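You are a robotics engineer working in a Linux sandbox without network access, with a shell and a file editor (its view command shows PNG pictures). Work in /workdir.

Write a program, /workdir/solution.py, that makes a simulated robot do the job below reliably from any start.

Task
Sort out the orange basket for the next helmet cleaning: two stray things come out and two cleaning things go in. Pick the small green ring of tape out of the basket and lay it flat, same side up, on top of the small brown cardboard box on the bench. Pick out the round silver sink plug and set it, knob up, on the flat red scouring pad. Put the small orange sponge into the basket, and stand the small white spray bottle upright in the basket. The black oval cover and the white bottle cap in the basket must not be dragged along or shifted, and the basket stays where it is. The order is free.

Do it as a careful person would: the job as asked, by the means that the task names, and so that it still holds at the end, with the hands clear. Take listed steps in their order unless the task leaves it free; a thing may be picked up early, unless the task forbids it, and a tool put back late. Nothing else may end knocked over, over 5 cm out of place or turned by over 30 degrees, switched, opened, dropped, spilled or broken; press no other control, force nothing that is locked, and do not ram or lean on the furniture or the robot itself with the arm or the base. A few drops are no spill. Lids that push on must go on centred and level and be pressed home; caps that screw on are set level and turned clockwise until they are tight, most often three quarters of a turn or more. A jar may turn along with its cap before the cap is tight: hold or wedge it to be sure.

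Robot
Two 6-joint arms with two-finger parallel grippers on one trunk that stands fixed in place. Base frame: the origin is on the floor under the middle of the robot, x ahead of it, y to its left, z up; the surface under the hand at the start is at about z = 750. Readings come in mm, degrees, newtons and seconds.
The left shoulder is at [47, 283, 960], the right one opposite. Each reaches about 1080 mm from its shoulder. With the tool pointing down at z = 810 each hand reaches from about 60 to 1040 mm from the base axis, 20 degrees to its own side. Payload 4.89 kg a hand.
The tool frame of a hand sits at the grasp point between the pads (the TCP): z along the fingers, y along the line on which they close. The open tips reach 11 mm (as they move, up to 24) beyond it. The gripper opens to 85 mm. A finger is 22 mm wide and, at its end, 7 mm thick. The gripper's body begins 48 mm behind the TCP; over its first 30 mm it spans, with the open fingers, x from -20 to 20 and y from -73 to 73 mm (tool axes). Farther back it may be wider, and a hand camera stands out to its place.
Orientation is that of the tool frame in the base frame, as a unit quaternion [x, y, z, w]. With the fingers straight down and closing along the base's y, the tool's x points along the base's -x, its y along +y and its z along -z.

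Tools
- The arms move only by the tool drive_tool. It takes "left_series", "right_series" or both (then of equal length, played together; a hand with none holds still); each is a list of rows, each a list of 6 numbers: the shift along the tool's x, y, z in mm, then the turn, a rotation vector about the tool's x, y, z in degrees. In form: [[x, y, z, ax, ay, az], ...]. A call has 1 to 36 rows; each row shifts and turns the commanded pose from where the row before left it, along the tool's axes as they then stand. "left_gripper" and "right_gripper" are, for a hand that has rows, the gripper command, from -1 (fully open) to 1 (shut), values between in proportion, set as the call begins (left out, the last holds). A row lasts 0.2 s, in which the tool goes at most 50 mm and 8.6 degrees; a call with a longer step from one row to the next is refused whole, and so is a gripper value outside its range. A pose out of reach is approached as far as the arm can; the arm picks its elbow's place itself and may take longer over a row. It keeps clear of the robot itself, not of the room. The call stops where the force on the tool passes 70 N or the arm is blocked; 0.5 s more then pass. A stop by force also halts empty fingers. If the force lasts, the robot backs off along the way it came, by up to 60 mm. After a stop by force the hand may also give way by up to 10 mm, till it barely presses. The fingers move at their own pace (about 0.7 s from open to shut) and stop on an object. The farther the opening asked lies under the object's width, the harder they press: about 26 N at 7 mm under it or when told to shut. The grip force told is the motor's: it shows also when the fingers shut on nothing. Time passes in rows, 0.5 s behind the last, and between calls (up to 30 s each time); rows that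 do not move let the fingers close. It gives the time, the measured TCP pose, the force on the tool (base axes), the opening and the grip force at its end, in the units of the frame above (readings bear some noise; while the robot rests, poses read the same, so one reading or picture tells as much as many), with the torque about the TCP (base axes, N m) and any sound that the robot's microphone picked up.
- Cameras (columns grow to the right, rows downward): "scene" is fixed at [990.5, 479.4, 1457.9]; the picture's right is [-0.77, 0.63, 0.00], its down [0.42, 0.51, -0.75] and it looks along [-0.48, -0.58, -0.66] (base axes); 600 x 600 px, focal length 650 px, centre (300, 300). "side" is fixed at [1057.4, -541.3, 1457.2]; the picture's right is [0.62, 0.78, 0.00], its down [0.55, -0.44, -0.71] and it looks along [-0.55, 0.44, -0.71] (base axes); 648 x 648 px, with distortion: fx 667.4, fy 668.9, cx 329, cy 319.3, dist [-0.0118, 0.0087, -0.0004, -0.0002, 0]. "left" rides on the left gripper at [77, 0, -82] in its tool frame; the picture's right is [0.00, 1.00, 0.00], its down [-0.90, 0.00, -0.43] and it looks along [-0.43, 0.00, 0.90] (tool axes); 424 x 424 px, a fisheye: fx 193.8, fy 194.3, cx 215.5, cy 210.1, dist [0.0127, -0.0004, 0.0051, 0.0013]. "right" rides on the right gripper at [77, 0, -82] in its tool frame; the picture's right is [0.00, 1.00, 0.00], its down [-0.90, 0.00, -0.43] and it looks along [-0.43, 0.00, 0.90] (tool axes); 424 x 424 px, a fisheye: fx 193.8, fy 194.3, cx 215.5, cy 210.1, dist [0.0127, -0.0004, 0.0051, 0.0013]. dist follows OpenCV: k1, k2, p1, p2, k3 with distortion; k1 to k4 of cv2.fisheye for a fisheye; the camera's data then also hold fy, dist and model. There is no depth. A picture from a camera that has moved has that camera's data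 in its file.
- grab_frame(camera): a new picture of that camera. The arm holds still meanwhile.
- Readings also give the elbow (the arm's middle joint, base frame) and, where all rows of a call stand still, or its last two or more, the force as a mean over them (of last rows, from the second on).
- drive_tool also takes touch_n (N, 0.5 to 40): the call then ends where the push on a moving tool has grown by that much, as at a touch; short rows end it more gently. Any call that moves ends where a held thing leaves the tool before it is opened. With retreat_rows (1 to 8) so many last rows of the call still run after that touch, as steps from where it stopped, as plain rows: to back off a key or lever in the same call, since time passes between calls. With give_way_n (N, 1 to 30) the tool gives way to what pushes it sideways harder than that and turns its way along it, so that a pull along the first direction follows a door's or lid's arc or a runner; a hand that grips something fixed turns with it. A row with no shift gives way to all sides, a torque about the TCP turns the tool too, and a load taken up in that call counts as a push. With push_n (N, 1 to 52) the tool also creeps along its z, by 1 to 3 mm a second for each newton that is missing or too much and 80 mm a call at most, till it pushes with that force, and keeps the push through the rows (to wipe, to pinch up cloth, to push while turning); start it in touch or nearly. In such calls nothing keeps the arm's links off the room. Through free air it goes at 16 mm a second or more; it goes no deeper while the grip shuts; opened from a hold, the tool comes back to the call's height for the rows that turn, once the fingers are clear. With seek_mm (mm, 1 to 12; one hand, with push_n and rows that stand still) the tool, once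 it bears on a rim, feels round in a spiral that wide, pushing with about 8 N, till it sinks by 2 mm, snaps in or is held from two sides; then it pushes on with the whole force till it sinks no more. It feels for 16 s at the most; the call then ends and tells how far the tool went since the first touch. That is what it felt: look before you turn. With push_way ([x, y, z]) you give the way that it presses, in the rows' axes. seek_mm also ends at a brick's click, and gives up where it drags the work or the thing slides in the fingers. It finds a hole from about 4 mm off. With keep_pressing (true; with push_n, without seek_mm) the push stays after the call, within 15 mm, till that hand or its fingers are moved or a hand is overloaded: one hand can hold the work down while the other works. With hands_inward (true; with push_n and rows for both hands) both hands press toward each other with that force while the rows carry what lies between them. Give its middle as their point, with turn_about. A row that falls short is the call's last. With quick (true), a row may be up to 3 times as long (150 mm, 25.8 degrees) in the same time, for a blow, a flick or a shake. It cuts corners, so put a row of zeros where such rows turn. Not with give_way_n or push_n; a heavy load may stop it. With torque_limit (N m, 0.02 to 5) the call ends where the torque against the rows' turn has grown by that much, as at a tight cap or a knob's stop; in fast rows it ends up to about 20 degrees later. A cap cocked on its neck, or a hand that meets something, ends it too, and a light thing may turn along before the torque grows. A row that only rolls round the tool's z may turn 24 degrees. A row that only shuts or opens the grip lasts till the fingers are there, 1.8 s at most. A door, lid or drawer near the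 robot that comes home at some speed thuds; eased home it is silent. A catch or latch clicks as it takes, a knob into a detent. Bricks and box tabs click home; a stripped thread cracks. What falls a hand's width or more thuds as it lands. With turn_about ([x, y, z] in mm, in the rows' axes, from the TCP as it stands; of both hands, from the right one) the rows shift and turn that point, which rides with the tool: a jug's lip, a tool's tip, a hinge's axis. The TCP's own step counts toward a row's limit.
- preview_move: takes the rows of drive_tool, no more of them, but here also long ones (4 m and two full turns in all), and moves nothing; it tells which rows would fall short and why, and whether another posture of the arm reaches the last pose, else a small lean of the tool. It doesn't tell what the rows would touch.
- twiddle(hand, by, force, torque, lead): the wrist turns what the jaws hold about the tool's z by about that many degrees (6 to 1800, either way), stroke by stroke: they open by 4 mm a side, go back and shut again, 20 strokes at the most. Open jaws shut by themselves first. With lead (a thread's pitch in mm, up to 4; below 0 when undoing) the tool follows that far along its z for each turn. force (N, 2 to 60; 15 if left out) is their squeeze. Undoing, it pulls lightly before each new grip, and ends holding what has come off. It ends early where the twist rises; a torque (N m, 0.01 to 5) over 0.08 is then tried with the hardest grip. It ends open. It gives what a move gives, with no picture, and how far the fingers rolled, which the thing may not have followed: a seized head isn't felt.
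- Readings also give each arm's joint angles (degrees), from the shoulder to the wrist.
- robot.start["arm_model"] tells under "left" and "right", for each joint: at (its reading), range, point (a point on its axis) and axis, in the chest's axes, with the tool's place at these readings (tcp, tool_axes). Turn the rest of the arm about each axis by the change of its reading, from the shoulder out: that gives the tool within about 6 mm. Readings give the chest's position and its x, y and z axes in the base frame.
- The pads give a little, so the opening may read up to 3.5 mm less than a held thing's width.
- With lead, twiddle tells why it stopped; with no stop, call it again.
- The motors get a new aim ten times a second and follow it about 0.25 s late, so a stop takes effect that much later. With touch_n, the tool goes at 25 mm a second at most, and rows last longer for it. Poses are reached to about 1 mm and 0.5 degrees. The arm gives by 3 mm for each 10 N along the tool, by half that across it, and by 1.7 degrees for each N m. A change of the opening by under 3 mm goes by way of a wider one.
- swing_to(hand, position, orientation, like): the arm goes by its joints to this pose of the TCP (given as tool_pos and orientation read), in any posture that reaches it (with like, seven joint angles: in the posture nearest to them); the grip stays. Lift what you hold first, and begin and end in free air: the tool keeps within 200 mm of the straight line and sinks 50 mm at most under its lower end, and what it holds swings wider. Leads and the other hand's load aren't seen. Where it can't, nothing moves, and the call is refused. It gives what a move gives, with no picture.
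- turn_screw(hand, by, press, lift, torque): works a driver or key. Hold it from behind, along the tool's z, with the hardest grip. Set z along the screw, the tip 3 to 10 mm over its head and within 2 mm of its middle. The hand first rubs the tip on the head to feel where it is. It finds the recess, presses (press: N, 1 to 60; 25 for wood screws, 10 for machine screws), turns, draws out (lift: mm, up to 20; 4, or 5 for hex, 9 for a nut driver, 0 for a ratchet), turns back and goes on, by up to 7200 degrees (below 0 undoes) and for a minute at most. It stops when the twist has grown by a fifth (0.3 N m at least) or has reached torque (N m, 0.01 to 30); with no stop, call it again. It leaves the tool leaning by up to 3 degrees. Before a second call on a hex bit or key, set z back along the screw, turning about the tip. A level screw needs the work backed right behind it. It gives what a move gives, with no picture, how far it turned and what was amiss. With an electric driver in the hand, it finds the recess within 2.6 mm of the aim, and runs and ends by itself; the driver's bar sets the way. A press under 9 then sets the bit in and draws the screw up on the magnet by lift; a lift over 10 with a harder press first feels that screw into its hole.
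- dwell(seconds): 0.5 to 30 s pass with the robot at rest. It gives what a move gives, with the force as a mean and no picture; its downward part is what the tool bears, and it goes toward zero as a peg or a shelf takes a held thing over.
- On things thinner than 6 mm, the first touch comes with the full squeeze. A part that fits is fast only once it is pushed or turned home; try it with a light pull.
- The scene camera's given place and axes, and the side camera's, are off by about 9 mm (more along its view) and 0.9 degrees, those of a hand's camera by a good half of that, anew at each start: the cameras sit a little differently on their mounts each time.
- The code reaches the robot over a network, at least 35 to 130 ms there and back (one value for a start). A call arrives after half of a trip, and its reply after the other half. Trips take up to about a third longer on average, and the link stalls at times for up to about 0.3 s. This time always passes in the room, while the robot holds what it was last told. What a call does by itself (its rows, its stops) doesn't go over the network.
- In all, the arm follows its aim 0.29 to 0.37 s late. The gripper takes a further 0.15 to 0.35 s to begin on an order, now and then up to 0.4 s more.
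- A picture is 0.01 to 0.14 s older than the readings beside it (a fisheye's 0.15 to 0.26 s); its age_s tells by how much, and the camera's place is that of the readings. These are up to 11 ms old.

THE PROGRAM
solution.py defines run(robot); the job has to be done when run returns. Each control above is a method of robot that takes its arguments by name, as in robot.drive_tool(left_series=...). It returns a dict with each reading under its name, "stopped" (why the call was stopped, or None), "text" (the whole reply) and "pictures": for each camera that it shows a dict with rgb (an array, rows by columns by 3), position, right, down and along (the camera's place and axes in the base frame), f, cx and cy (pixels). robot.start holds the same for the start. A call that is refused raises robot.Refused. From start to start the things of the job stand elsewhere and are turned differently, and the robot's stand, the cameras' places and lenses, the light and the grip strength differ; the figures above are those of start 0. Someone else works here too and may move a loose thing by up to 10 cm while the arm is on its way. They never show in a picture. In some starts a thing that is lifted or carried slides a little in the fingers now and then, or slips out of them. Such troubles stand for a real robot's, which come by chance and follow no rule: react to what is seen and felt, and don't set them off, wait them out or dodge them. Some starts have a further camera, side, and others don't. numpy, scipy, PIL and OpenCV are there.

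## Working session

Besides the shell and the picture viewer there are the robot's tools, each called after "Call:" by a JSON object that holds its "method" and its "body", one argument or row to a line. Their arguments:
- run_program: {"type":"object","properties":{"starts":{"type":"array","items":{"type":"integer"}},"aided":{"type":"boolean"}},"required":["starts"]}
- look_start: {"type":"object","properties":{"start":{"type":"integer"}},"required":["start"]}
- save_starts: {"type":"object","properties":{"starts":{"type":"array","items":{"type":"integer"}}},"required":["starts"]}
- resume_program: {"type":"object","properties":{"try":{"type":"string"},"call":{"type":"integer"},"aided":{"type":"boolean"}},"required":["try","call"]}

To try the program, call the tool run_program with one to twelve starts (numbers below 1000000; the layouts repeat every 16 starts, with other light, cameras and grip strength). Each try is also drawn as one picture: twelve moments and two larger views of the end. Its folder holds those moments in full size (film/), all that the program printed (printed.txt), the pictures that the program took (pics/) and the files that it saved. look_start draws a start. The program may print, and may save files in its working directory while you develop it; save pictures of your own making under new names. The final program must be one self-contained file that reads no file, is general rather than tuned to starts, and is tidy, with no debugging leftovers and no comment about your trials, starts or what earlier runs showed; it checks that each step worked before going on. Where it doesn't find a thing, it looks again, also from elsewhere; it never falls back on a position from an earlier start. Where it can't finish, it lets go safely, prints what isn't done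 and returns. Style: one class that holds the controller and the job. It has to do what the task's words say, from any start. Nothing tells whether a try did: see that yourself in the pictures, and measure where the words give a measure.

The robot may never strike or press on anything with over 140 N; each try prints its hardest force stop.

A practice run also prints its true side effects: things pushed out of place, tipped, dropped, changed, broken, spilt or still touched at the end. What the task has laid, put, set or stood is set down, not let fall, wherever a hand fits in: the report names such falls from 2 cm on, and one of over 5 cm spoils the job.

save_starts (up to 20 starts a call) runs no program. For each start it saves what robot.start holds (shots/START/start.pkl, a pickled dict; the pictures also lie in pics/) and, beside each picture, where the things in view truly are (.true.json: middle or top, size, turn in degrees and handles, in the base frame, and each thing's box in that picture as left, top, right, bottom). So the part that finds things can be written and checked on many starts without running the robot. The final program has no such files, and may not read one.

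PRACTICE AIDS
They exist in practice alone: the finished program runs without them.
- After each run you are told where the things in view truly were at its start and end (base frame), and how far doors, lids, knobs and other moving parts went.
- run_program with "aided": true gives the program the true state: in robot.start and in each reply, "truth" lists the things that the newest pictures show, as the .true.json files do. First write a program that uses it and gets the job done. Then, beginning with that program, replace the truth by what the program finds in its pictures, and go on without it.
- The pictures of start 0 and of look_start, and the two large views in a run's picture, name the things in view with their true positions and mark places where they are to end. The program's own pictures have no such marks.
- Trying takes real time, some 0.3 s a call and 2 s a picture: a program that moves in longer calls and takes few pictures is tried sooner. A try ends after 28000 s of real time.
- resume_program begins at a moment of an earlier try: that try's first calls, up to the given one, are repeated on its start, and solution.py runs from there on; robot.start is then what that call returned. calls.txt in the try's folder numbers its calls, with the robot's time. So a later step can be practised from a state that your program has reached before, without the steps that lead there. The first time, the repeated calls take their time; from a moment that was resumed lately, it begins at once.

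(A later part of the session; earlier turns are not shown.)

```bash
cd /workdir; cat dev/p_see.py
```

```text
    # ------------------------------------------------------------------ pictures

    def _develop(self, hand, picture):
        """Prepare a hand camera's picture: colour balance, brightness and the usable area."""
        rgb = picture["rgb"].astype(np.float32) / 255
        view = Record(hand=hand, picture=picture, tints={},
                      axes=np.column_stack([picture[k] for k in ("right", "down", "along")]))
        tool = self._tool(hand)
        parts = [np.vstack([self._polyline([*face, face[0]], 10) for face in part])
                 for part in self._finger_parts(self._gap(hand))]
        if self.held and self.held.hand == hand:
            parts.append(self._load_points())
        own = np.zeros(rgb.shape[:2], np.uint8)
        for part in parts:
            pixels = self._project(view, tool.pos + part @ tool.rot.T)
            cv2.fillConvexPoly(own, cv2.convexHull(pixels.round().astype(np.int32)), 1)
        rows, columns = np.indices(own.shape)
        usable = np.hypot(columns - picture["cx"], rows - picture["cy"]) < 1.07 * picture["f"]
        usable &= cv2.dilate(own, np.ones((5, 5), np.uint8)) == 0
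        view.usable = usable.astype(np.float32)
        if hand not in self.grey:
            high, low = rgb.max(axis=2), rgb.min(axis=2)
            greys = rgb[usable & (high > 0.1) & (high < 0.92) & (high - low < 0.28 * high)]
            level = greys.mean(axis=1, keepdims=True)
            self.grey[hand] = np.median(greys / level, axis=0) * np.percentile(level, 35)
        view.rgb = cv2.GaussianBlur(rgb / self.grey[hand], (0, 0), 0.7).astype(np.float32)
        return view

    def _tint(self, view, name):
        """For each pixel, how well its colour suits the named thing (0 to 1)."""
        if name not in view.tints:
            hue, saturation, value = cv2.split(cv2.cvtColor(view.rgb, cv2.COLOR_RGB2HSV))
            hue = (hue + 60) % 360 - 60
            ramp = self._ramp
            if name in COLOURS:
                (hue0, hue1), (low, high) = COLOURS[name]
                tint = (ramp(hue, hue0 - 2, hue0 + 2) * ramp(hue, hue1 + 2, hue1 - 2) * ramp(value, 0.3, 0.6)
                        * ramp(saturation, low - 0.06, low + 0.06) * ramp(saturation, high + 0.06, high - 0.06))
            elif name == "cover":
                tint = ramp(saturation, 0.55, 0.35) * ramp(value, 1.8, 1.3)
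            elif name == "cap":
                tint = ramp(saturation, 0.4, 0.25) * ramp(value, 1.4, 2.4)
            elif name == "plug":
                tint = (ramp(saturation, 0.8, 0.12) * (0.6 * ramp(value, 0.5, 0.9) + 0.4 * ramp(value, 1.1, 1.9))
                        * (1 - self._tint(view, "tape")))
            else:
                tint = ramp(saturation, 0.55, 0.35) * ramp(np.log(value + 1e-3), -0.1, 0.9)
            view.tints[name] = tint.astype(np.float32)
        return view.tints[name]

    def _camera(self, view):
        """Place and axes of a view's camera, corrected for how it sits on its mount."""
        error = self.mount[view.hand]
        return view.picture["position"] + view.axes @ error[:3], view.axes @ self._turn(error[3:], 1.0)

    def _project(self, view, points):
        picture = view.picture
        place, axes = self._camera(view)
        ray = (points - place) @ axes
        off_axis = np.hypot(ray[..., 0], ray[..., 1]) + 1e-9
        angle = np.arctan2(off_axis, ray[..., 2])
        bend = np.polyval([*picture["dist"][::-1], 1.0], np.minimum(angle, 1.3) ** 2)
        scale = (angle * bend / off_axis)[..., None] * [picture["f"], picture["fy"]]
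        return ray[..., :2] * scale + [picture["cx"], picture["cy"]]

    @staticmethod
    def _sample(image, pixels):
        """Image values at a two-dimensional array of pixel places."""
        return cv2.remap(image, pixels.astype(np.float32), None, cv2.INTER_LINEAR)

    def _behind_basket(self, view, points):
        """Which points a wall of the basket hides from this view."""
        if "basket" not in self.things:
            return np.zeros(points.shape[:-1], bool)
        place = self._camera(view)[0]
        rim = SHAPES["basket"][0][:3]
        share = np.clip((BENCH_Z + BASKET_MOUTH[2] - points[..., 2:]) / (place[2] - points[..., 2:]), 0, 1)
        start = self._local("basket", points)
        end = self._local("basket", points + share * (place - points))
        through_wall = self._outside(end, *BASKET_MOUTH[:2], 10) > 0
        past_rim = np.min([self._outside(start + part * (end - start), *rim) for part in (0.33, 0.66, 1)], axis=0) < 0
        return np.where(self._outside(start, *BASKET_MOUTH[:2], 10) < 0, through_wall, past_rim) & (share[..., 0] > 0)

    def _hidden(self, view, points, name):
        """Which points of the named thing lie behind another known thing."""
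        sight = self._camera(view)[0] - points
        sight /= np.linalg.norm(sight, axis=1, keepdims=True)
        rays = points[:, None] + np.arange(6.0, 200, 5)[:, None] * sight[:, None]
        hidden = np.zeros(len(points), bool)
        for other in self.things.values():
            if other.name == "basket" != name:
                hidden |= self._behind_basket(view, points)
            elif other.name != name and other.name in TARGETS:
                hidden |= self._distance(other, rays).min(axis=1) < 1.5
        return hidden

    # ------------------------------------------------------------------ finding things

    def _scan(self, name, sections, views, area, count):
        """The likeliest places and headings at which the views show these cross-sections (outline, height)."""
        first = sections[0][0]
        cell = 6.0 if name == "basket" else 3.0
        margin = first[0] + 15
        xs, ys = (np.arange(low - margin, high + margin, cell) for low, high in area)
        grid = np.stack(np.meshgrid(xs, ys, indexing="ij"), axis=-1)
        floor = self._support(name, grid)
        yaws = [0] if first[0] == first[1] else range(0, 180, 12)
        span = np.arange(-int(margin / cell) - 6, int(margin / cell) + 7) * cell
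        stencil = np.stack(np.meshgrid(span, span, indexing="ij"), axis=-1)
        depth = {"basket": 14, "tape": first[1] - TAPE_HOLE_RADIUS}.get(name, np.inf)
        scores = np.zeros((len(yaws), *floor.shape), np.float32)
        for outline, height in sections:
            points = np.dstack([grid, floor + height])
            seen, tint = np.zeros((2, *floor.shape), np.float32)
            for view in views:
                pixels = self._project(view, points)
                weight = self._sample(view.usable, pixels)
                if name != "basket":
                    weight[self._behind_basket(view, points)] = 0
                weight *= (400 / np.linalg.norm(points - view.picture["position"], axis=-1)) ** 2
                seen += weight
                tint += weight * self._sample(self._tint(view, name), pixels)
            known = (seen > 0.02).astype(np.float32)
            tint = known * tint / np.maximum(seen, 0.02)
            for score, yaw in zip(scores, yaws):
                distance = self._outside(stencil @ self._turn(UP, yaw)[:2, :2], *outline[:3])
                for sign, band in ((1, (distance < 0) & (distance > -depth)), (-1, (distance > 2) & (distance < 14))):
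                    kernel = (band / band.sum()).astype(np.float32)
                    cover = np.maximum(cv2.filter2D(known, -1, kernel), 0.5)
                    score += sign * cv2.filter2D(tint, -1, kernel) / cover / len(sections)
        best = scores.max(axis=0)
        for axis, (low, high) in enumerate(area):
            best[(grid[..., axis] < low) | (grid[..., axis] > high)] = 0
        found = []
        while len(found) < count and best.max() > 0.12:
            at = np.unravel_index(best.argmax(), best.shape)
            found.append((np.array([*grid[at], floor[at]]), yaws[scores[(slice(None), *at)].argmax()]))
            best[np.linalg.norm(grid - grid[at], axis=-1) < 30] = 0
        return found

    def _candidates(self, name, views, area):
        """Rough poses of a thing, the likeliest first: upright, then fallen over."""
        blocks = SHAPES[name]
        sections = [(blocks[0], blocks[0][4])]
        if name == "bottle":
            sections = [(blocks[0], 35), (blocks[0], 90), (blocks[1], 120), (blocks[2], 148)]
        for place, yaw in self._scan(name, sections, views, area, 4):
            yield self._thing(name, place, yaw)
        if name == "bottle":
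            radius, half = blocks[0][0], 55
            for place, yaw in self._scan(name, [((half, radius, 8), 22)], views, area, 2):
                for tilt in (90, -90, 55, -55):
                    thing = self._thing(name, place + radius * abs(np.sin(np.radians(tilt))) * UP, yaw, tilt)
                    thing.pos[:2] -= half * thing.rot[:2, 2]
                    yield thing

    def _outline(self, thing, view):
        """Points on a thing's silhouette (in its own axes) and the outward normals in the picture."""
        eye = (self._camera(view)[0] - thing.pos) @ thing.rot
        blocks = [self._corners(block) for block in SHAPES[thing.name]]
        ahead = np.vstack(blocks).mean(axis=0) - eye
        facing = Rotation.align_vectors([ahead], [UP])[0].as_matrix()

        def flatten(points):
            ray = (points - eye) @ facing
            return (1000 * ray[:, :2] / ray[:, 2:]).astype(np.float32)

        loops = [block[cv2.convexHull(flatten(block), returnPoints=False)[:, 0]] for block in blocks]
        spacing = max(2.5, SHAPES[thing.name][0][0] / 18)
        points, normals = [], []
        for loop in loops:
            line = self._polyline(np.vstack([loop, loop[:1]]), spacing)[:-1]
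            pixels = self._project(view, thing.pos + line @ thing.rot.T)
            normal = (np.roll(pixels, -1, axis=0) - np.roll(pixels, 1, axis=0)) @ [[0, -1], [1, 0]]
            normal *= np.sign(np.sum(normal * (pixels - pixels.mean(axis=0))))
            free = np.ones(len(line), bool)
            for other in loops:
                if other is not loop:
                    polygon = flatten(other)
                    free &= [cv2.pointPolygonTest(polygon, tuple(map(float, p)), False) < 0 for p in flatten(line)]
            points.append(line[free])
            normals.append(normal[free] / (np.linalg.norm(normal[free], axis=1, keepdims=True) + 1e-9))
        return np.vstack(points), np.vstack(normals)

    def _edges(self, thing, view, reach=None):
        """Match the silhouette to edges of the thing's colour within so many pixels (more, if it is close)."""
        # The plug mirrors its surroundings: its outline is soft, and its brightness edges lie elsewhere.
        mirror = thing.name == "plug"
        reach = reach or (4 if mirror else 2.5)
        points, normals = self._outline(thing, view)
        world = thing.pos + points @ thing.rot.T
        pixels = self._project(view, world)
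        zoom = max(1.0, 220 / np.linalg.norm(self._middle(thing) - view.picture["position"]))
        offsets = np.arange(-reach, reach + 0.1, 0.25)

        def profile(image, outward):
            return self._sample(image, pixels[:, None] + zoom * (offsets + outward)[:, None] * normals[:, None])

        visible = profile(view.usable, 0)[:, np.abs(offsets) <= 3].min(axis=1) > 0.99
        visible &= ~self._hidden(view, world, thing.name)
        tint = self._tint(view, thing.name)
        step = np.minimum(profile(tint, -1.25), profile(tint, -3)) - profile(tint, 1.25)
        slope = step if mirror else np.linalg.norm(profile(view.rgb, -1) - profile(view.rgb, 1), axis=2)
        rough = (step * np.exp(-0.3 * (offsets / reach) ** 2)).argmax(axis=1)
        slope = slope * (np.abs(offsets - offsets[rough, None]) <= 1.5)
        weight = np.maximum(slope - 0.75 * slope.max(axis=1, keepdims=True), 0) + 1e-9
        shift = weight @ offsets / weight.sum(axis=1)
        good = visible & (step[np.arange(len(step)), rough] > 0.2)
        pixels = pixels + zoom * shift[:, None] * normals
        return Record(thing=thing, view=view, points=points[good], normals=normals[good], pixels=pixels[good],
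                      close=np.sum(np.abs(shift[good]) < 0.64 * reach), visible=visible.sum(), total=len(points))

    def _fit(self, things, views, reaches=(7, 4, 2.5), mount_of=None, tumble=False):
        """Slide and turn things on their supports until their silhouettes lie on the edges.

        With tumble they may also tilt and rise. With mount_of, the way that this hand's camera
        sits on its mount is solved for as well.
        """
        freedoms = np.eye(6) if tumble else np.eye(6)[[0, 1, 5]]
        for reach in reaches:
            matches = [self._edges(thing, view, reach) for thing in things for view in views]
            before = [(thing.pos, thing.rot) for thing in things]

            def misfit(change):
                for thing, (pos, rot), step in zip(things, before, change[6:].reshape(len(things), -1) @ freedoms):
                    thing.pos, thing.rot = pos + step[:3], self._turn(step[3:], 1.0) @ rot
                if mount_of:
                    self.mount[mount_of] = change[:6].copy()
                errors = [np.sum((self._project(m.view, m.thing.pos + m.points @ m.thing.rot.T) - m.pixels)
                                 * m.normals, axis=1) for m in matches]
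                return np.concatenate([*errors, change[:6] * [0.1, 0.1, 0.1, 1, 1, 1], 0.05 * change[6:]])

            start = np.r_[self.mount[mount_of] if mount_of else np.zeros(6), np.zeros(len(freedoms) * len(things))]
            misfit(least_squares(misfit, start, loss="cauchy", f_scale=reach / 4, max_nfev=15).x)

    def _agreement(self, thing, views):
        """Share of the visible silhouette that lies on an edge; little counts for less."""
        matches = [self._edges(thing, view) for view in views]
        visible = sum(match.visible for match in matches)
        return sum(match.close for match in matches) / max(visible, 0.5 * matches[0].total)

    def _rating(self, thing, views):
        """Agreement, lessened for a thing without colour in whose place the views show another thing."""
        agreement = self._agreement(thing, views)
        if thing.name in COLOURS or self._tilt(thing) > 20:
            return agreement
        for name, other in self.things.items():
            apart = np.linalg.norm((self._middle(other) - self._middle(thing))[:2])
            overlaps = apart < 0.7 * (SHAPES[name][0][1] + SHAPES[thing.name][0][1])
            if overlaps and name not in (thing.name, *BASES) and self._agreement(other, views) > 0.65:
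                return agreement - 0.3
        return agreement

    def _detect(self, name, views, near=None, radius=130, least=0.5):
        """Find a thing in these views, near a place or anywhere on the bench; None if it is not there."""
        area = BENCH_AREA if near is None else [(c - radius, c + radius) for c in near[:2]]
        rated = []
        for thing in self._candidates(name, views, area):
            self._fit([thing], views)
            rating = self._rating(thing, views)
            if rating > 0.85:
                return thing
            rated.append((rating, thing))
        if name in TUMBLERS:
            for _, resting in sorted(rated, key=lambda entry: -entry[0])[:4]:
                thing = Record(**vars(resting))
                self._fit([thing], views, (10, 7, 4, 2.5), tumble=True)
                rise = thing.pos[2] - self._support(name, thing.pos[:2])
                if -5 < rise < 50 and self._tilt(thing) < 110:
                    rated.append((self._rating(thing, views) - 0.15, thing))
        rating, thing = max(rated, key=lambda entry: entry[0], default=(0, None))
        return thing if rating > least else None

    def _detect_helmet(self, views):
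        """Middle of the dark helmet's shell: the ball that is darker inside its outline than outside."""
        grid = np.stack(np.meshgrid(*(np.arange(low, high, 8.0) for low, high in BENCH_AREA)), axis=-1).reshape(-1, 2)
        centres = np.c_[grid, np.full(len(grid), HELMET_CENTRE_Z)][:, None]
        angle = np.radians(np.arange(0, 360, 7.5))[:, None]
        total, count = np.zeros((2, len(grid)))
        for view in views:
            sight = self._camera(view)[0] - centres
            distance = np.linalg.norm(sight, axis=-1, keepdims=True)
            sight /= distance
            across = np.cross(sight, [1.0, 0.0, 0.0])
            across /= np.linalg.norm(across, axis=-1, keepdims=True)
            rise = np.minimum(HELMET_RADIUS / distance, 0.95)
            outward = rise * sight + np.sqrt(1 - rise ** 2) * (across * np.cos(angle)
                                                               + np.cross(sight, across) * np.sin(angle))
            rings = [self._project(view, centres + outward * (HELMET_RADIUS + step)) for step in (-22, -10, 10, 22)]
            levels = [self._sample(np.log(view.rgb.max(axis=2) + 0.05), ring) for ring in rings]
            inner, outer = np.mean(levels[:2], axis=0), np.mean(levels[2:], axis=0)
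            seen = self._sample(view.usable, rings[0]) * self._sample(view.usable, rings[-1]) * (outward[..., 2] > -0.3)
            seen *= ~self._behind_basket(view, centres + outward * HELMET_RADIUS)
            total += np.sum(seen * np.clip(outer - inner, -0.4, 0.4 * (inner < 0.15)), axis=1)
            count += seen.sum(axis=1)
        score = total / (count + 20)
        return centres[score.argmax(), 0] if score.max() > 0.08 else None
```

```bash
cd /workdir; cat dev/p_move.py
```

```text
    # ------------------------------------------------------------------ moving

    def _tool(self, hand):
        return Record(pos=np.array(self.reading[f"{hand}_tool_pos"], float),
                      rot=Rotation.from_quat(self.reading[f"{hand}_orientation"]).as_matrix())

    def _gap(self, hand):
        return self.reading[f"{hand}_finger_gap"]

    def _read_attitude(self, hand, rough_yaw):
        """Yaw and lean of the tool, keeping count of whole turns."""
        rot = self._tool(hand).rot
        yaw = self._heading(rot[:, 1]) - 90
        return rough_yaw + (yaw - rough_yaw + 180) % 360 - 180, np.degrees(np.arcsin(rot[2, 0]))

    def _load_points(self):
        """Points on the held thing in the tool frame, also where it would be after sliding a little."""
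        corners = np.vstack([self._corners(block)[::2] for block in SHAPES[self.held.name]])
        return self.held.pos + np.vstack([corners, corners - 20 * UP]) @ self.held.rot.T

    def _body_points(self, hand):
        points = self._hand_points(self._gap(hand))
        return np.vstack([points, self._load_points()]) if self.held else points

    def _drive(self, hand, rows, **options):
        """One call of the arm; tells whether it was cut short, and raises if a held thing is lost."""
        self.reading = self.robot.drive_tool(**{f"{hand}_series": np.asarray(rows, float).tolist()}, **options)
        held = self.held
        if held and self._gap(hand) < EMPTY_GAP:
            self.held = None
            below = (self._tool(hand).pos + self._tool(hand).rot @ held.pos)[:2]
            self.things[held.name] = self._thing(held.name, [*below, self._support(held.name, below)])
            raise RuntimeError(f"the {held.name} slipped out of the fingers")
        if held and held.name == "bottle" and self._gap(hand) < held.least:
            # It has slid on to its neck and now hangs lower.
            held.pos, held.least = held.pos - 40 * held.rot[:, 2], 0
        return bool(self.reading["stopped"])

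    def _set_gap(self, hand, gap):
        self._drive(hand, np.zeros((6, 6)), **{f"{hand}_gripper": float(np.clip(1 - 2 * gap / FULL_GAP, -1, 1))})

    def _follow(self, hand, way, step, touch=None):
        """Go through poses (x, y, z, yaw, lean) at up to step mm a row. With touch (N), tell if it met something."""
        way = np.vstack([[*self._tool(hand).pos, *self.attitude[hand]], way])
        legs = np.diff(way, axis=0)
        rows = np.maximum(np.linalg.norm(legs[:, :3], axis=1) / step, np.linalg.norm(legs[:, 3:], axis=1) / 7.5)
        rows = np.r_[0, np.cumsum(rows + 1e-6)]
        shares = np.linspace(0, 1, int(rows[-1] * (1 if touch else np.pi / 2)) + 2)[1:]
        if not touch:
            shares = (1 - np.cos(np.pi * shares)) / 2
        poses = np.column_stack([np.interp(shares * rows[-1], rows, column) for column in way.T])
        for batch in np.array_split(poses, -(-len(poses) // 35)):
            tool, series = self._tool(hand), []
            for pose in batch:
                ahead = Record(pos=pose[:3], rot=self._orientation(*pose[3:]))
                series.append([*(ahead.pos - tool.pos) @ tool.rot,
                               *Rotation.from_matrix(tool.rot.T @ ahead.rot).as_rotvec(degrees=True)])
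                tool = ahead
            try:
                stopped = self._drive(hand, [*series, np.zeros(6)], **({"touch_n": touch} if touch else {}))
            finally:
                self.attitude[hand] = self._read_attitude(hand, batch[:, 3].mean())
            if stopped and touch:
                return True
            if stopped:
                raise RuntimeError(f"the {hand} arm was stopped ({self.reading['stopped']})")
            miss = np.linalg.norm(self._tool(hand).pos - batch[-1, :3])
            if miss > 15 or np.abs(self.attitude[hand] - batch[-1, 3:]).max() > 4:
                raise RuntimeError(f"the {hand} arm fell short of its goal")
        self.attitude[hand] = tuple(way[-1, 3:])
        return False

    def _move(self, hand, pos, step=30.0, touch=None):
        """Go straight to a place without turning the hand."""
        return self._follow(hand, [*pos, *self.attitude[hand]], step, touch)

    def _rise(self, hand, z, step=30.0):
        pos = self._tool(hand).pos
        if pos[2] < z - 3:
            self._move(hand, [pos[0], pos[1], z], step)

    def _arm(self, hand, pos, rot):
        """For TCP poses: the arm's heading, whether it reaches them, and points along its wrist and forearm."""
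        shoulder, side = self.shoulder[hand], SIDE[hand]
        wrist = pos - WRIST_BACK * rot[..., 2]
        x, y = np.moveaxis((wrist - shoulder)[..., :2], -1, 0)
        heading = np.arctan2(y, x) + side * np.arcsin(np.minimum(WRIST_OFFSET / np.hypot(x, y), 1))
        across = np.stack([-np.sin(heading), np.cos(heading), np.zeros_like(heading)], axis=-1)
        link = np.cross(rot[..., 2], across)
        link /= np.linalg.norm(link, axis=-1, keepdims=True)
        knuckle = wrist - WRIST_LINK * link
        forearm = knuckle + side * WRIST_OFFSET * across
        stretch = np.linalg.norm(forearm - shoulder, axis=-1)
        reached = (stretch > ARM_REACH[0]) & (stretch < ARM_REACH[1])
        reached &= -np.sum(link * rot[..., 0], axis=-1) > np.cos(np.radians(ROLL_LIMIT))
        joints = [wrist, knuckle, (knuckle + forearm) / 2]
        joints += [forearm + share * (shoulder - forearm) for share in (0, 0.15, 0.3)]
        return Record(heading=np.degrees(heading), stretch=stretch, reached=reached, joints=np.stack(joints, axis=-2))

    def _room(self, hand, pos, rot, points, ignore=()):
        """For TCP poses: the least clearance of these tool points and of the arm behind them."""
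        world = pos[:, None] + points @ np.swapaxes(rot, 1, 2)
        joints = self._arm(hand, pos, rot).joints
        body = world[:, points[:, 2] < -70]
        return np.min([self._clearance(world, ignore).min(axis=1), body[..., 2].min(axis=1) - BENCH_Z,
                       self._clearance(joints, ignore).min(axis=1) - 60,
                       joints[..., 2].min(axis=1) - BENCH_Z - 60], axis=0)

    def _cruise(self, hand, pos, attitude):
        """Go to a pose or near over it: up first, then across as low as is safe and within reach."""
        if self.active not in (hand, None):
            self._park()
        self.active = hand
        tool, points = self._tool(hand), self._body_points(hand)
        way = np.linspace([*tool.pos, *self.attitude[hand]], [*pos, *attitude], 36)
        rots = np.array([self._orientation(*pose[3:]) for pose in way])
        along = np.linspace(0, np.linalg.norm((way[-1] - way[0]) * [1, 1, 0, 1, 1]), len(way))
        slack = np.maximum(np.abs(along - along[:, None]) - 25, 0)
        way[:, 2] = BENCH_Z + (60 if self.held else 170) - (rots[:, 2] @ points.T).min(axis=1)
        way[[0, -1], 2] = np.maximum(way[[0, -1], 2], [tool.pos[2], pos[2]])
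        for _ in range(40):
            way[:, 2] = np.max(way[:, 2] - slack, axis=1)
            tight = self._room(hand, way[:, :3], rots, points) < 25
            excess = self._arm(hand, way[:, :3], rots).stretch - ARM_REACH[1]
            if not tight.any() and excess.max() < 5:
                break
            outward = way[:, :2] - self.shoulder[hand][:2]
            pull = np.clip(np.max(excess - slack, axis=1), 0, 15)
            way[:, :2] -= outward * (pull / np.linalg.norm(outward, axis=1))[:, None]
            way[tight, 2] += 15
        else:
            raise RuntimeError(f"the {hand} hand has no free way")
        climb = np.linspace(tool.pos, [*tool.pos[:2], way[0, 2]], 20)
        self._rise(hand, climb[self._arm(hand, climb, tool.rot).reached, 2].max(initial=0))
        self._follow(hand, way, 35 if self.held else 45)

    def _park(self):
        """Take the working hand back to its own side, high over the bench."""
        hand = self.active
        self._cruise(hand, [340.0, self.shoulder[hand][1] + SIDE[hand] * 120, HIGH_Z], (0.0, 0.0))
        self.active = None

    # ------------------------------------------------------------------ looking

    def _look(self, hand):
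        return self._develop(hand, self.robot.grab_frame(camera=hand)["pictures"][hand])

    def _look_from(self, hand, xy, height, roll=0.0):
        """A picture with the camera so high over a place on the bench, or as near to that as is safe."""
        eye = np.array([xy[0], xy[1], BENCH_Z + height])
        inward = np.append(self.shoulder[hand][:2] - eye[:2], 0)
        inward /= np.linalg.norm(inward)
        yaw = float(self._arm(hand, eye, self._orientation(0, 0)).heading) + roll
        rot = self._orientation(yaw, 0)
        shifts = np.array([back * inward + up * UP for back in range(0, 900, 20) for up in range(0, 200, 25)])
        places = eye - rot @ CAMERA_IN_TOOL + shifts[np.argsort(np.linalg.norm(shifts, axis=1))]
        points = self._body_points(hand)
        for place in places[self._arm(hand, places + 30 * UP, rot).reached]:
            if self._room(hand, place[None], rot[None], points)[0] > 30:
                self._cruise(hand, place, (yaw, 0.0))
                if np.linalg.norm(self._tool(hand).pos - place) > 10:
                    self._move(hand, place)
                return self._look(hand)
        raise RuntimeError(f"the {hand} hand has no place to look from")

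    @staticmethod
    def _lookouts(hand):
        """Places from which one hand's camera sees its half of the bench."""
        return [(x, SIDE[hand] * y) for x, y in ((600, 320), (450, 120), (720, 80), (450, 480))]

    def _survey(self):
        """Find the basket and the helmet, calibrate both hand cameras, and note where all else stands."""
        for hand in SIDE:
            self._rise(hand, HIGH_Z)
        views = []
        for hand in SIDE:
            x, y = self._lookouts(hand)[0]
            self._follow(hand, [x + CAMERA_IN_TOOL[0], y, HIGH_Z, 0.0, 0.0], 45)
            views.append(self._look(hand))
        self.active = "right"
        self._find_basket(views)
        self.helmet = self._detect_helmet(views[:1])
        if self.helmet is not None:
            closer = self._look_from("left", self.helmet[:2] - [HELMET_RADIUS + 60, 0], 460)
            self.helmet = self._detect_helmet([views[0], closer])
        for hand in SIDE:
            self._calibrate(hand)
        for name in ("box", "pad", "sponge", "bottle"):
            thing = self._detect(name, views)
            if thing:
                self.things[name] = thing
        self.bench = cv2.convexHull(np.array([thing.pos[:2] for thing in self.things.values()], np.float32))

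    def _find_basket(self, views):
        lookouts = [(hand, xy) for hand in SIDE for xy in self._lookouts(hand)[1:]]
        while not (basket := next(self._candidates("basket", views, BENCH_AREA), None)):
            if not lookouts:
                raise RuntimeError("the basket was not found")
            views = [self._look_from(*lookouts.pop(0), 460)]
        self.things["basket"] = basket

    def _calibrate(self, hand):
        """Solve for the camera's seat on its mount from views of the basket with the hand turned three ways."""
        for _ in range(3):
            centre = self.things["basket"].pos
            views = [self._look_from(hand, centre, 370, roll) for roll in (-115, 0, 115)]
            self._find_basket(views[-1:])
            marks = [self.things["basket"]]
            marks += filter(None, (self._detect(name, views[-1:], marks[0].pos) for name in ("tape", "cap")))
            self._fit(marks, views, (12, 7, 4, 2.5, 2.5), mount_of=hand)
            if all(self._agreement(mark, [view]) > 0.7 for mark in marks for view in views):
                marks += filter(None, (self._detect(name, views, marks[0].pos) for name in ("plug", "cover")))
                self.things.update((mark.name, mark) for mark in marks)
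                return
            self.mount[hand] = np.zeros(6)
        raise RuntimeError(f"the {hand} camera could not be calibrated")

    def _refresh(self, view, needed=None):
        """Hold what is known against a new view; tell whether anything has moved or the needed thing is gone."""
        eye, changed = view.picture["position"], False
        for name, known in self.things.items():
            aside = np.linalg.norm((known.pos - eye)[:2])
            close_up = eye[2] < BENCH_Z + 230
            if aside > 300 or close_up and (name != needed or name == "basket"):
                continue
            match = self._edges(known, view)
            if match.visible < 0.3 * match.total or match.close > 0.5 * match.visible:
                continue
            found = self._detect(name, [view], self._middle(known), least=0.5 if name == needed else 0.8)
            if found and np.linalg.norm(self._middle(found) - self._middle(known)) > 4 + 0.03 * aside:
                self.things[name], changed = found, True
            changed |= name == needed and not found
        return changed

    def _examine(self, hand, name, near):
        """Measure a thing from straight above and, where its tilt is in doubt, from aside as well."""
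        height = 400 if name == "bottle" else 370 if name == "basket" else 280
        views = [self._look_from(hand, near, height)]
        thing = self._detect(name, views, near, 160)
        if thing and np.linalg.norm(self._middle(thing)[:2] - near[:2]) > 40:
            views = [self._look_from(hand, self._middle(thing), height)]
            thing = self._detect(name, views, self._middle(thing), 60)
        if thing and (name == "bottle" or self._tilt(thing) > 1):
            aside = self._turn(UP, self._heading(self.things["basket"].pos - self._middle(thing)))[:, 0]
            views.append(self._look_from(hand, self._middle(thing) + 110 * aside, height))
            thing = self._detect(name, views, self._middle(thing), 60, least=0.6)
        if thing:
            self.things[name] = thing
        self._refresh(views[0])
        return thing

    def _locate(self, hand, name):
        """Find a thing: where it last was, then from beside that place, then all over the bench."""
        hands = [hand] if self.held else sorted(SIDE, key=lambda other: other != hand)
        lookouts = [(each, xy, 460) for each in hands for xy in self._lookouts(each)]
        if name in self.things:
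            last = self._middle(self.things[name])
            if self._examine(hand, name, last):
                return
            lookouts = [(hand, last[:2] + shift, 370) for shift in ((-70, 60), (30, -90))] + lookouts
        for each, xy, height in lookouts:
            thing = self._detect(name, [self._look_from(each, xy, height)])
            if thing and self._examine(each, name, self._middle(thing)):
                return
        raise RuntimeError(f"the {name} was not found")
```

```bash
cd /workdir; cat dev/p_job.py; cat dev/wrap.py
```

```text
    # ------------------------------------------------------------------ planning

    def _poses(self, hand, point, yaws, lean, offset, points, ignore):
        """The hand poses with enough room that bring a point of the tool frame (offset) to a place."""
        rots = np.array([self._orientation(yaw, lean) for yaw in yaws])
        places = point - rots @ offset
        arm = self._arm(hand, places, rots)
        yaws = arm.heading + (yaws - arm.heading + 180) % 360 - 180
        room = self._room(hand, places, rots, points, (*ignore, "pad"))
        usable = (room > LEAST_ROOM) & arm.reached & self._arm(hand, places + 130 * UP, rots).reached
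        outward = np.maximum(-rots[:, 0, 2], 0)
        merit = np.minimum(room, AMPLE_ROOM) - 0.012 * np.abs(yaws - self.attitude[hand][0]) - 4 * outward
        return [Record(pos=places[i], attitude=(yaws[i], lean), merit=merit[i]) for i in np.flatnonzero(usable)]

    @staticmethod
    def _best(options):
        return max(filter(None, options), key=lambda option: option.merit, default=None)

    def _spots(self, name, where):
        """Places on the box, on the pad, in the basket or on the bench, each with the room that a thing has there."""
        if where in ("box", "pad"):
            return [(self.things[where].pos + SHAPES[where][0][4] * UP, AMPLE_ROOM)]
        if where == "basket":
            grid = [(x, y, BASKET_FLOOR[2]) for x in range(-100, 101, 5) for y in range(-55, 56, 5)]
            places = self.things[where].pos + grid @ self.things[where].rot.T
        else:
            xs, ys = (np.arange(low, high, 15) for low, high in BENCH_AREA)
            places = np.array([(x, y, BENCH_Z) for x in xs for y in ys
                               if cv2.pointPolygonTest(self.bench, (x, y), False) >= 0]).reshape(-1, 3)
        half_length, half_width, radius = SHAPES[name][0][:3]
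        room = self._clearance(places + 5 * UP, (name,)) - np.hypot(half_length - radius, half_width - radius) - radius
        spots = []
        while len(spots) < 6 and room.max(initial=0) > LEAST_ROOM:
            best = room.argmax()
            spots.append((places[best], room[best]))
            room[np.linalg.norm(places - places[best], axis=1) < (25 if where == "basket" else 60)] = 0
        return spots

    def _plan_set_down(self, hold, where):
        """The best pose in which a thing that is held like this rests on its target or on the bench.

        If the hand cannot lean far enough to stand it up, it is laid where a better grip has room.
        """
        hand, name, grip = hold.hand, hold.name, hold.grip
        points = self._hand_points(grip.width + grip.play)
        yaws = self._heading(self.things["basket" if where == "bench" else where].rot[:, 0]) + np.arange(0, 360, 15)
        options = []
        for spot, room in self._spots(name, where):
            if abs(hold.slant) <= LEAN_LIMIT:
                poses = self._poses(hand, spot, yaws, hold.slant, hold.pos, points, (name,))
            elif where == "bench":
                side, axis = np.sign(hold.slant), hold.rot[:, 2]
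                point, offset = spot + SHAPES[name][0][0] * UP, hold.pos + grip.height * axis
                lying = np.vstack([points] + [hold.pos + self._corners(block) @ hold.rot.T for block in SHAPES[name]])
                regrips = self._poses(hand, point, yaws, -45 * side, offset, points, (name,))
                roomy = np.array([pose.attitude[0] for pose in regrips if pose.merit > AMPLE_ROOM / 2])
                poses = self._poses(hand, point, roomy, hold.slant - 90 * side, offset, lying, (name,)) if len(roomy) else []
            else:
                poses = []
            for pose in poses:
                pose.merit += min(room - AMPLE_ROOM, 0) + 0.04 * min(room, 60)
                pose.where = where
            options += poses
        return self._best(options)

    def _hold(self, hand, name, grip, slant, lean):
        """How a thing sits in the fingers when it is gripped at this slant, with the hand at this lean."""
        rot = self._orientation(0, slant).T
        inset = min(11, (grip.depth - 11 * abs(np.sin(np.radians(lean)))) / np.cos(np.radians(lean)))
        point = (self._tip(grip.width) - inset) * UP
        return Record(hand=hand, name=name, grip=grip, slant=slant, least=grip.least,
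                      pos=point - grip.height * rot[:, 2], rot=rot)

    def _plan_grip(self, hand, name):
        """The grip that leaves the most room both where the thing is and where it is to go next."""
        thing, best = self.things[name], None
        tilt = self._tilt(thing)
        ways = [(grip.cost + 0.15 * (abs(slant) - abs(grip.slants[0])), grip, slant)
                for grip in GRIPS[name] for slant in grip.slants]
        for cost, grip, slant in sorted(ways, key=lambda way: way[0]):
            if best and best.merit > AMPLE_ROOM - cost:
                break
            if tilt < 6:
                attitudes = [(self._heading(thing.rot[:, 0]) + np.array(grip.turns), slant)]
            else:
                towards = np.array([self._heading(thing.rot[:, 2])])
                attitudes = [(towards, slant + tilt), (towards + 180, slant - tilt)]
            for yaws, lean in attitudes:
                if abs(lean) > LEAN_LIMIT:
                    continue
                hold = self._hold(hand, name, grip, slant, lean)
                points = self._hand_points(grip.width + grip.play)
                pose = self._best(self._poses(hand, thing.pos, yaws, lean, hold.pos, points, (name,)))
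                if not pose or best and pose.merit - cost < best.merit:
                    continue
                end = self._plan_set_down(hold, TARGETS[name])
                if not end and tilt >= 6:
                    end = self._plan_set_down(hold, "bench")
                if end:
                    pose.merit = min(pose.merit, end.merit + 2) - cost - 3 * (end.where == "bench")
                    pose.hold = hold
                    best = self._best([best, pose])
        return best

    def _choose_hand(self, name):
        """The hand on the side where the work is, unless the other has a clearly better grip."""
        known = [self.things[each] for each in (name, TARGETS[name]) if each in self.things]
        near, far = sorted(SIDE, key=lambda hand: -SIDE[hand] * sum(thing.pos[1] for thing in known))
        if len(known) < 2:
            return near
        plan = self._plan_grip(near, name)
        if plan and plan.merit > AMPLE_ROOM / 2:
            return near
        other = self._plan_grip(far, name)
        return far if other and (not plan or other.merit > plan.merit + 3) else near

    # ------------------------------------------------------------------ picking and placing

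    def _sink(self, hand, goal, needed, last):
        """Sink in stages to last mm over a goal, looking at each; False if a picture shows a change."""
        height = self._tool(hand).pos[2] - goal.pos[2]
        for stage in (stage for stage in STAGES if stage == last or last < stage < height - 25):
            if self._refresh(self._look(hand), needed):
                return False
            met = self._move(hand, goal.pos + stage * UP, 10 if stage else 4, touch=5)
            if met and self._tool(hand).pos[2] > goal.pos[2] + 8:
                raise RuntimeError(f"the {hand} hand met something on its way down")
            if met:
                self._move(hand, self._tool(hand).pos + 2.5 * UP)
        return not self._refresh(self._look(hand), needed)

    def _approach(self, hand, plan, needed, last):
        """Bring the hand to last mm over a planned pose, planning anew whenever something has moved."""
        for _ in range(5):
            goal = plan()
            if not goal:
                raise RuntimeError(f"there is no room for the {hand} hand")
            self._cruise(hand, goal.pos + STAGES[1] * UP, goal.attitude)
            if not self.held:
                self._set_gap(hand, goal.hold.grip.width + goal.hold.grip.play)
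            over = goal.pos + min(self._tool(hand).pos[2] - goal.pos[2], 180) * UP
            if np.linalg.norm((self._tool(hand).pos - over)[:2]) > 3:
                self._move(hand, over)
            expected = self.things.get(needed)
            if self._sink(hand, goal, needed, last):
                return goal
            if expected:
                self._locate(hand, needed)
                # A thing that has not moved after all was only hard to make out from so close.
                if np.linalg.norm(self._middle(self.things[needed]) - self._middle(expected)) < 3:
                    needed = None
        raise RuntimeError("things keep moving")

    def _pick(self, hand, name):
        goal = self._approach(hand, lambda: self._plan_grip(hand, name), name, 0)
        hold = goal.hold
        self.placed.discard(name)
        self._set_gap(hand, 0)
        if not hold.least < self._gap(hand) < hold.grip.width + 4:
            self._set_gap(hand, hold.grip.width + hold.grip.play)
            raise RuntimeError(f"the fingers did not close on the {name}")
        tool, thing = self._tool(hand), self.things.pop(name)
        hold.pos, hold.rot = (thing.pos - tool.pos) @ tool.rot * [1, 0, 1], tool.rot.T @ thing.rot
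        self.held = hold
        self._lift(hand)

    def _lift(self, hand):
        """Raise a gripped thing a little, and draw it out from under anything that overhangs it."""
        tool, points = self._tool(hand), self._body_points(hand)
        self._rise(hand, tool.pos[2] + 25, 8)
        shifts = [np.zeros(3)] + [length * self._turn(UP, yaw)[:, 0] for length in (15, 30) for yaw in range(0, 360, 45)]
        column = tool.pos + np.arange(30, 151, 12)[:, None] * UP
        for shift in shifts:
            if self._room(hand, column + shift, np.tile(tool.rot, (len(column), 1, 1)), points).min() > 1:
                if shift.any():
                    self._move(hand, column[0] + shift, 8)
                break

    def _set_down(self):
        """Set the held thing on its target or, where that has no room for this grip, on the bench."""
        hold = self.held
        where = TARGETS[hold.name] if self._plan_set_down(hold, TARGETS[hold.name]) else "bench"
        goal = self._approach(hold.hand, lambda: self._plan_set_down(hold, where), where, STAGES[1])
        self._release(goal.pos - 25 * UP)
        if where != "bench":
            self.placed.add(hold.name)

    def _release(self, lowest):
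        """Lower the held thing until it rests, no farther than to this place; then let go and back off."""
        hold, hand = self.held, self.held.hand
        if not self._move(hand, lowest, 2, touch=3):
            raise RuntimeError(f"the {hold.name} found nothing to rest on")
        tool = self._tool(hand)
        self.things[hold.name] = Record(name=hold.name, pos=tool.pos + tool.rot @ hold.pos, rot=tool.rot @ hold.rot)
        self.held = None
        self._set_gap(hand, hold.grip.width + hold.grip.play)
        self._rise(hand, tool.pos[2] + 30, 8)

    def _let_go(self):
        """Put a held thing down on a free part of the bench or, failing that, on what is under it."""
        for free_place in (True, False):
            try:
                if self.held and free_place:
                    hold = self.held
                    goal = self._approach(hold.hand, lambda: self._plan_set_down(hold, "bench"), None, STAGES[1])
                    self._release(goal.pos - 25 * UP)
                elif self.held:
                    self._release([*self._tool(self.held.hand).pos[:2], BENCH_Z])
            except self.troubles as trouble:
                print(f"Trouble in letting go: {trouble}.")

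    # ------------------------------------------------------------------ the job

    def _in_place(self, name):
        """Whether a thing, as last seen, rests upright where the job wants it."""
        if name not in self.things or TARGETS[name] not in self.things or self._tilt(self.things[name]) > 6:
            return False
        offset = self._local(TARGETS[name], self.things[name].pos)
        if TARGETS[name] == "basket":
            return self._outside(offset, *BASKET_FLOOR[:2], 10) < 0
        return np.linalg.norm(offset) < (7 if name == "tape" else 15)

    def _transfer(self, name, attempts):
        """Bring one thing to its place; tell whether a picture has shown it there.

        A thing that fell into its place is picked up and set down again, if there is room for that.
        """
        troubles = []
        for attempt in range(attempts + 1):
            try:
                if TARGETS[name] not in self.things:
                    self._locate(self._choose_hand(name), TARGETS[name])
                self._locate(self._choose_hand(name), name)
                hand = self._choose_hand(name)
                if self._in_place(name) and (name in self.placed or not self._plan_grip(hand, name)):
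                    return True
                if attempt < attempts:
                    self._pick(hand, name)
                    self._set_down()
            except self.troubles as trouble:
                print(f"Trouble with the {name}: {trouble}.")
                self._let_go()
                if self.held:
                    raise
                troubles.append(str(trouble))
                if troubles[-3:] == 3 * troubles[-1:]:
                    break
        return False

    def run(self):
        done = {}
        try:
            self._survey()
            order = list(TARGETS)
            for name in order:
                self._transfer(name, 6)
            for name in reversed(order):
                done[name] = self._transfer(name, 3)
        except self.troubles as trouble:
            print(f"Giving up: {trouble}.")
        try:
            if self.active:
                self._park()
        except self.troubles as trouble:
            print(f"The hand could not be parked: {trouble}.")
        for name, target in TARGETS.items():
            if not done.get(name):
                print(f"Not done: the {name} was not seen in its place ({target}).")


def run(robot):
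    BasketSorter(robot).run()


# ---- development wrapper
import pickle as _pk, time as _time, traceback as _tb, copy as _cp
_NM={'insulating tape':'tape','plug':'plug','yellow oil bottle cap':'cap','spare pivot cover':'cover','pivot kit box':'box','scouring pad':'pad','orange applicator sponge':'sponge','small white spray bottle':'bottle','orange basket':'basket'}
_MID={'tape':9.5,'plug':13.5,'sponge':12,'bottle':66}
class Dev(BasketSorter):
    def __init__(s, robot):
        s.f=open('dev.txt','w'); s.views=[]; s.truth={}; s.n=0; s.now={}; s.raw=robot
        g=robot.grab_frame
        class R:
            start=robot.start; Refused=robot.Refused
            def drive_tool(_,**k):
                s.n+=1; r=robot.drive_tool(**k); h='left' if 'left_series' in k else 'right'
                s.log('  drive',h[0],len(k[h+'_series']),{a:round(b,2) for a,b in k.items() if 'series' not in a},r[h+'_tool_pos'],'gap',r[h+'_finger_gap'],r[h+'_grip_force'],'F',r[h+'_contact_force'],(r['stopped'] or '')[:70],*[l for l in r['text'].split('\n') if 'sound' in l or 'heard' in l])
                return r
            def grab_frame(_,**k):
                s.n+=1; r=g(**k); s.now={_NM[t['name']]:t for t in r.get('truth',[]) if t['name'] in _NM}
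                for n,t in s.now.items():
                    o=s.truth.get(n)
                    if s.held and s.held.name==n:
                        T=s._tool(s.held.hand); d=t['centre']-T.pos-T.rot@(s.held.pos+s.held.rot[:,2]*_MID.get(n,5))
                        if np.linalg.norm(d)>3 or (t.get('tilt') or 0)>2: s.log('TRUTH slid',n,np.round(d,1),'tilt',t.get('tilt'))
                        s.truth.pop(n,None); continue
                    if o and np.linalg.norm(np.subtract(o['centre'],t['centre']))>1.8: s.log('TRUTH moved',n,o['centre'],'->',t['centre'],'tilt',t.get('tilt'))
                    s.truth[n]=t
                return r
        super().__init__(R())
    def log(s,*a): print(s.n,s.reading['clock'] if hasattr(s,'reading') else 0,*a,file=s.f,flush=True)
    def err(s,t):
        if t is None: return None
        return (np.round(t.pos,1).tolist(),round(s._heading(t.rot[:,0])),'tilt',round(s._tilt(t)),'err',np.round((t.pos+t.rot[:,2]*_MID.get(t.name,0))[:2]-s.truth[t.name]['centre'][:2],1).tolist() if t.name in s.truth else '')
    def _look(s,hand):
        v=super()._look(hand)
        s.views.append(dict(n=s.n,hand=hand,picture=v.picture,tool=s._tool(hand),gap=s._gap(hand),truth=s.now,things=_cp.deepcopy(s.things),held=_cp.deepcopy(s.held),mount=_cp.deepcopy(s.mount),grey=_cp.deepcopy(s.grey),helmet=s.helmet))
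        s.log('look',len(s.views)-1,hand,np.round(v.picture['position'])); return v
    def _detect(s,name,views,*a,**k):
        t=super()._detect(name,views,*a,**k); s.log('detect',name,s.err(t),t and round(s._agreement(t,views),2)); return t
    def _refresh(s,v,needed=None):
        r=super()._refresh(v,needed)
        if r: s.log('CHANGED',needed)
        return r
    def _detect_helmet(s,v):
        h=super()._detect_helmet(v); s.log('helmet',h); return h
    def _calibrate(s,h): super()._calibrate(h); s.log('mount',h,np.round(s.mount[h],1))
    def _approach(s,hand,plan,*a):
        def p():
            t0=_time.process_time(); g=plan()
            s.log('PLAN',hand,a[0],g and (np.round(g.pos,1).tolist(),np.round(g.attitude).tolist(),round(float(g.merit),1),getattr(g,'where',None) or (g.hold.grip.width,g.hold.slant)),round(_time.process_time()-t0,1)); return g
        return super()._approach(hand,p,*a)
    def _let_go(s): s.log('TROUBLE',repr(__import__('sys').exc_info()[1])); super()._let_go()
    def _transfer(s,*a):
        s.log('TRANSFER',a); r=super()._transfer(*a); s.log('DONE',a,r); return r
def run(robot):
    d=(globals().get('Test') or Dev)(robot)
    try: d.run()
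    except Exception: print(_tb.format_exc()[-900:])
    _pk.dump(d.views,open('views.pkl','wb'))
```

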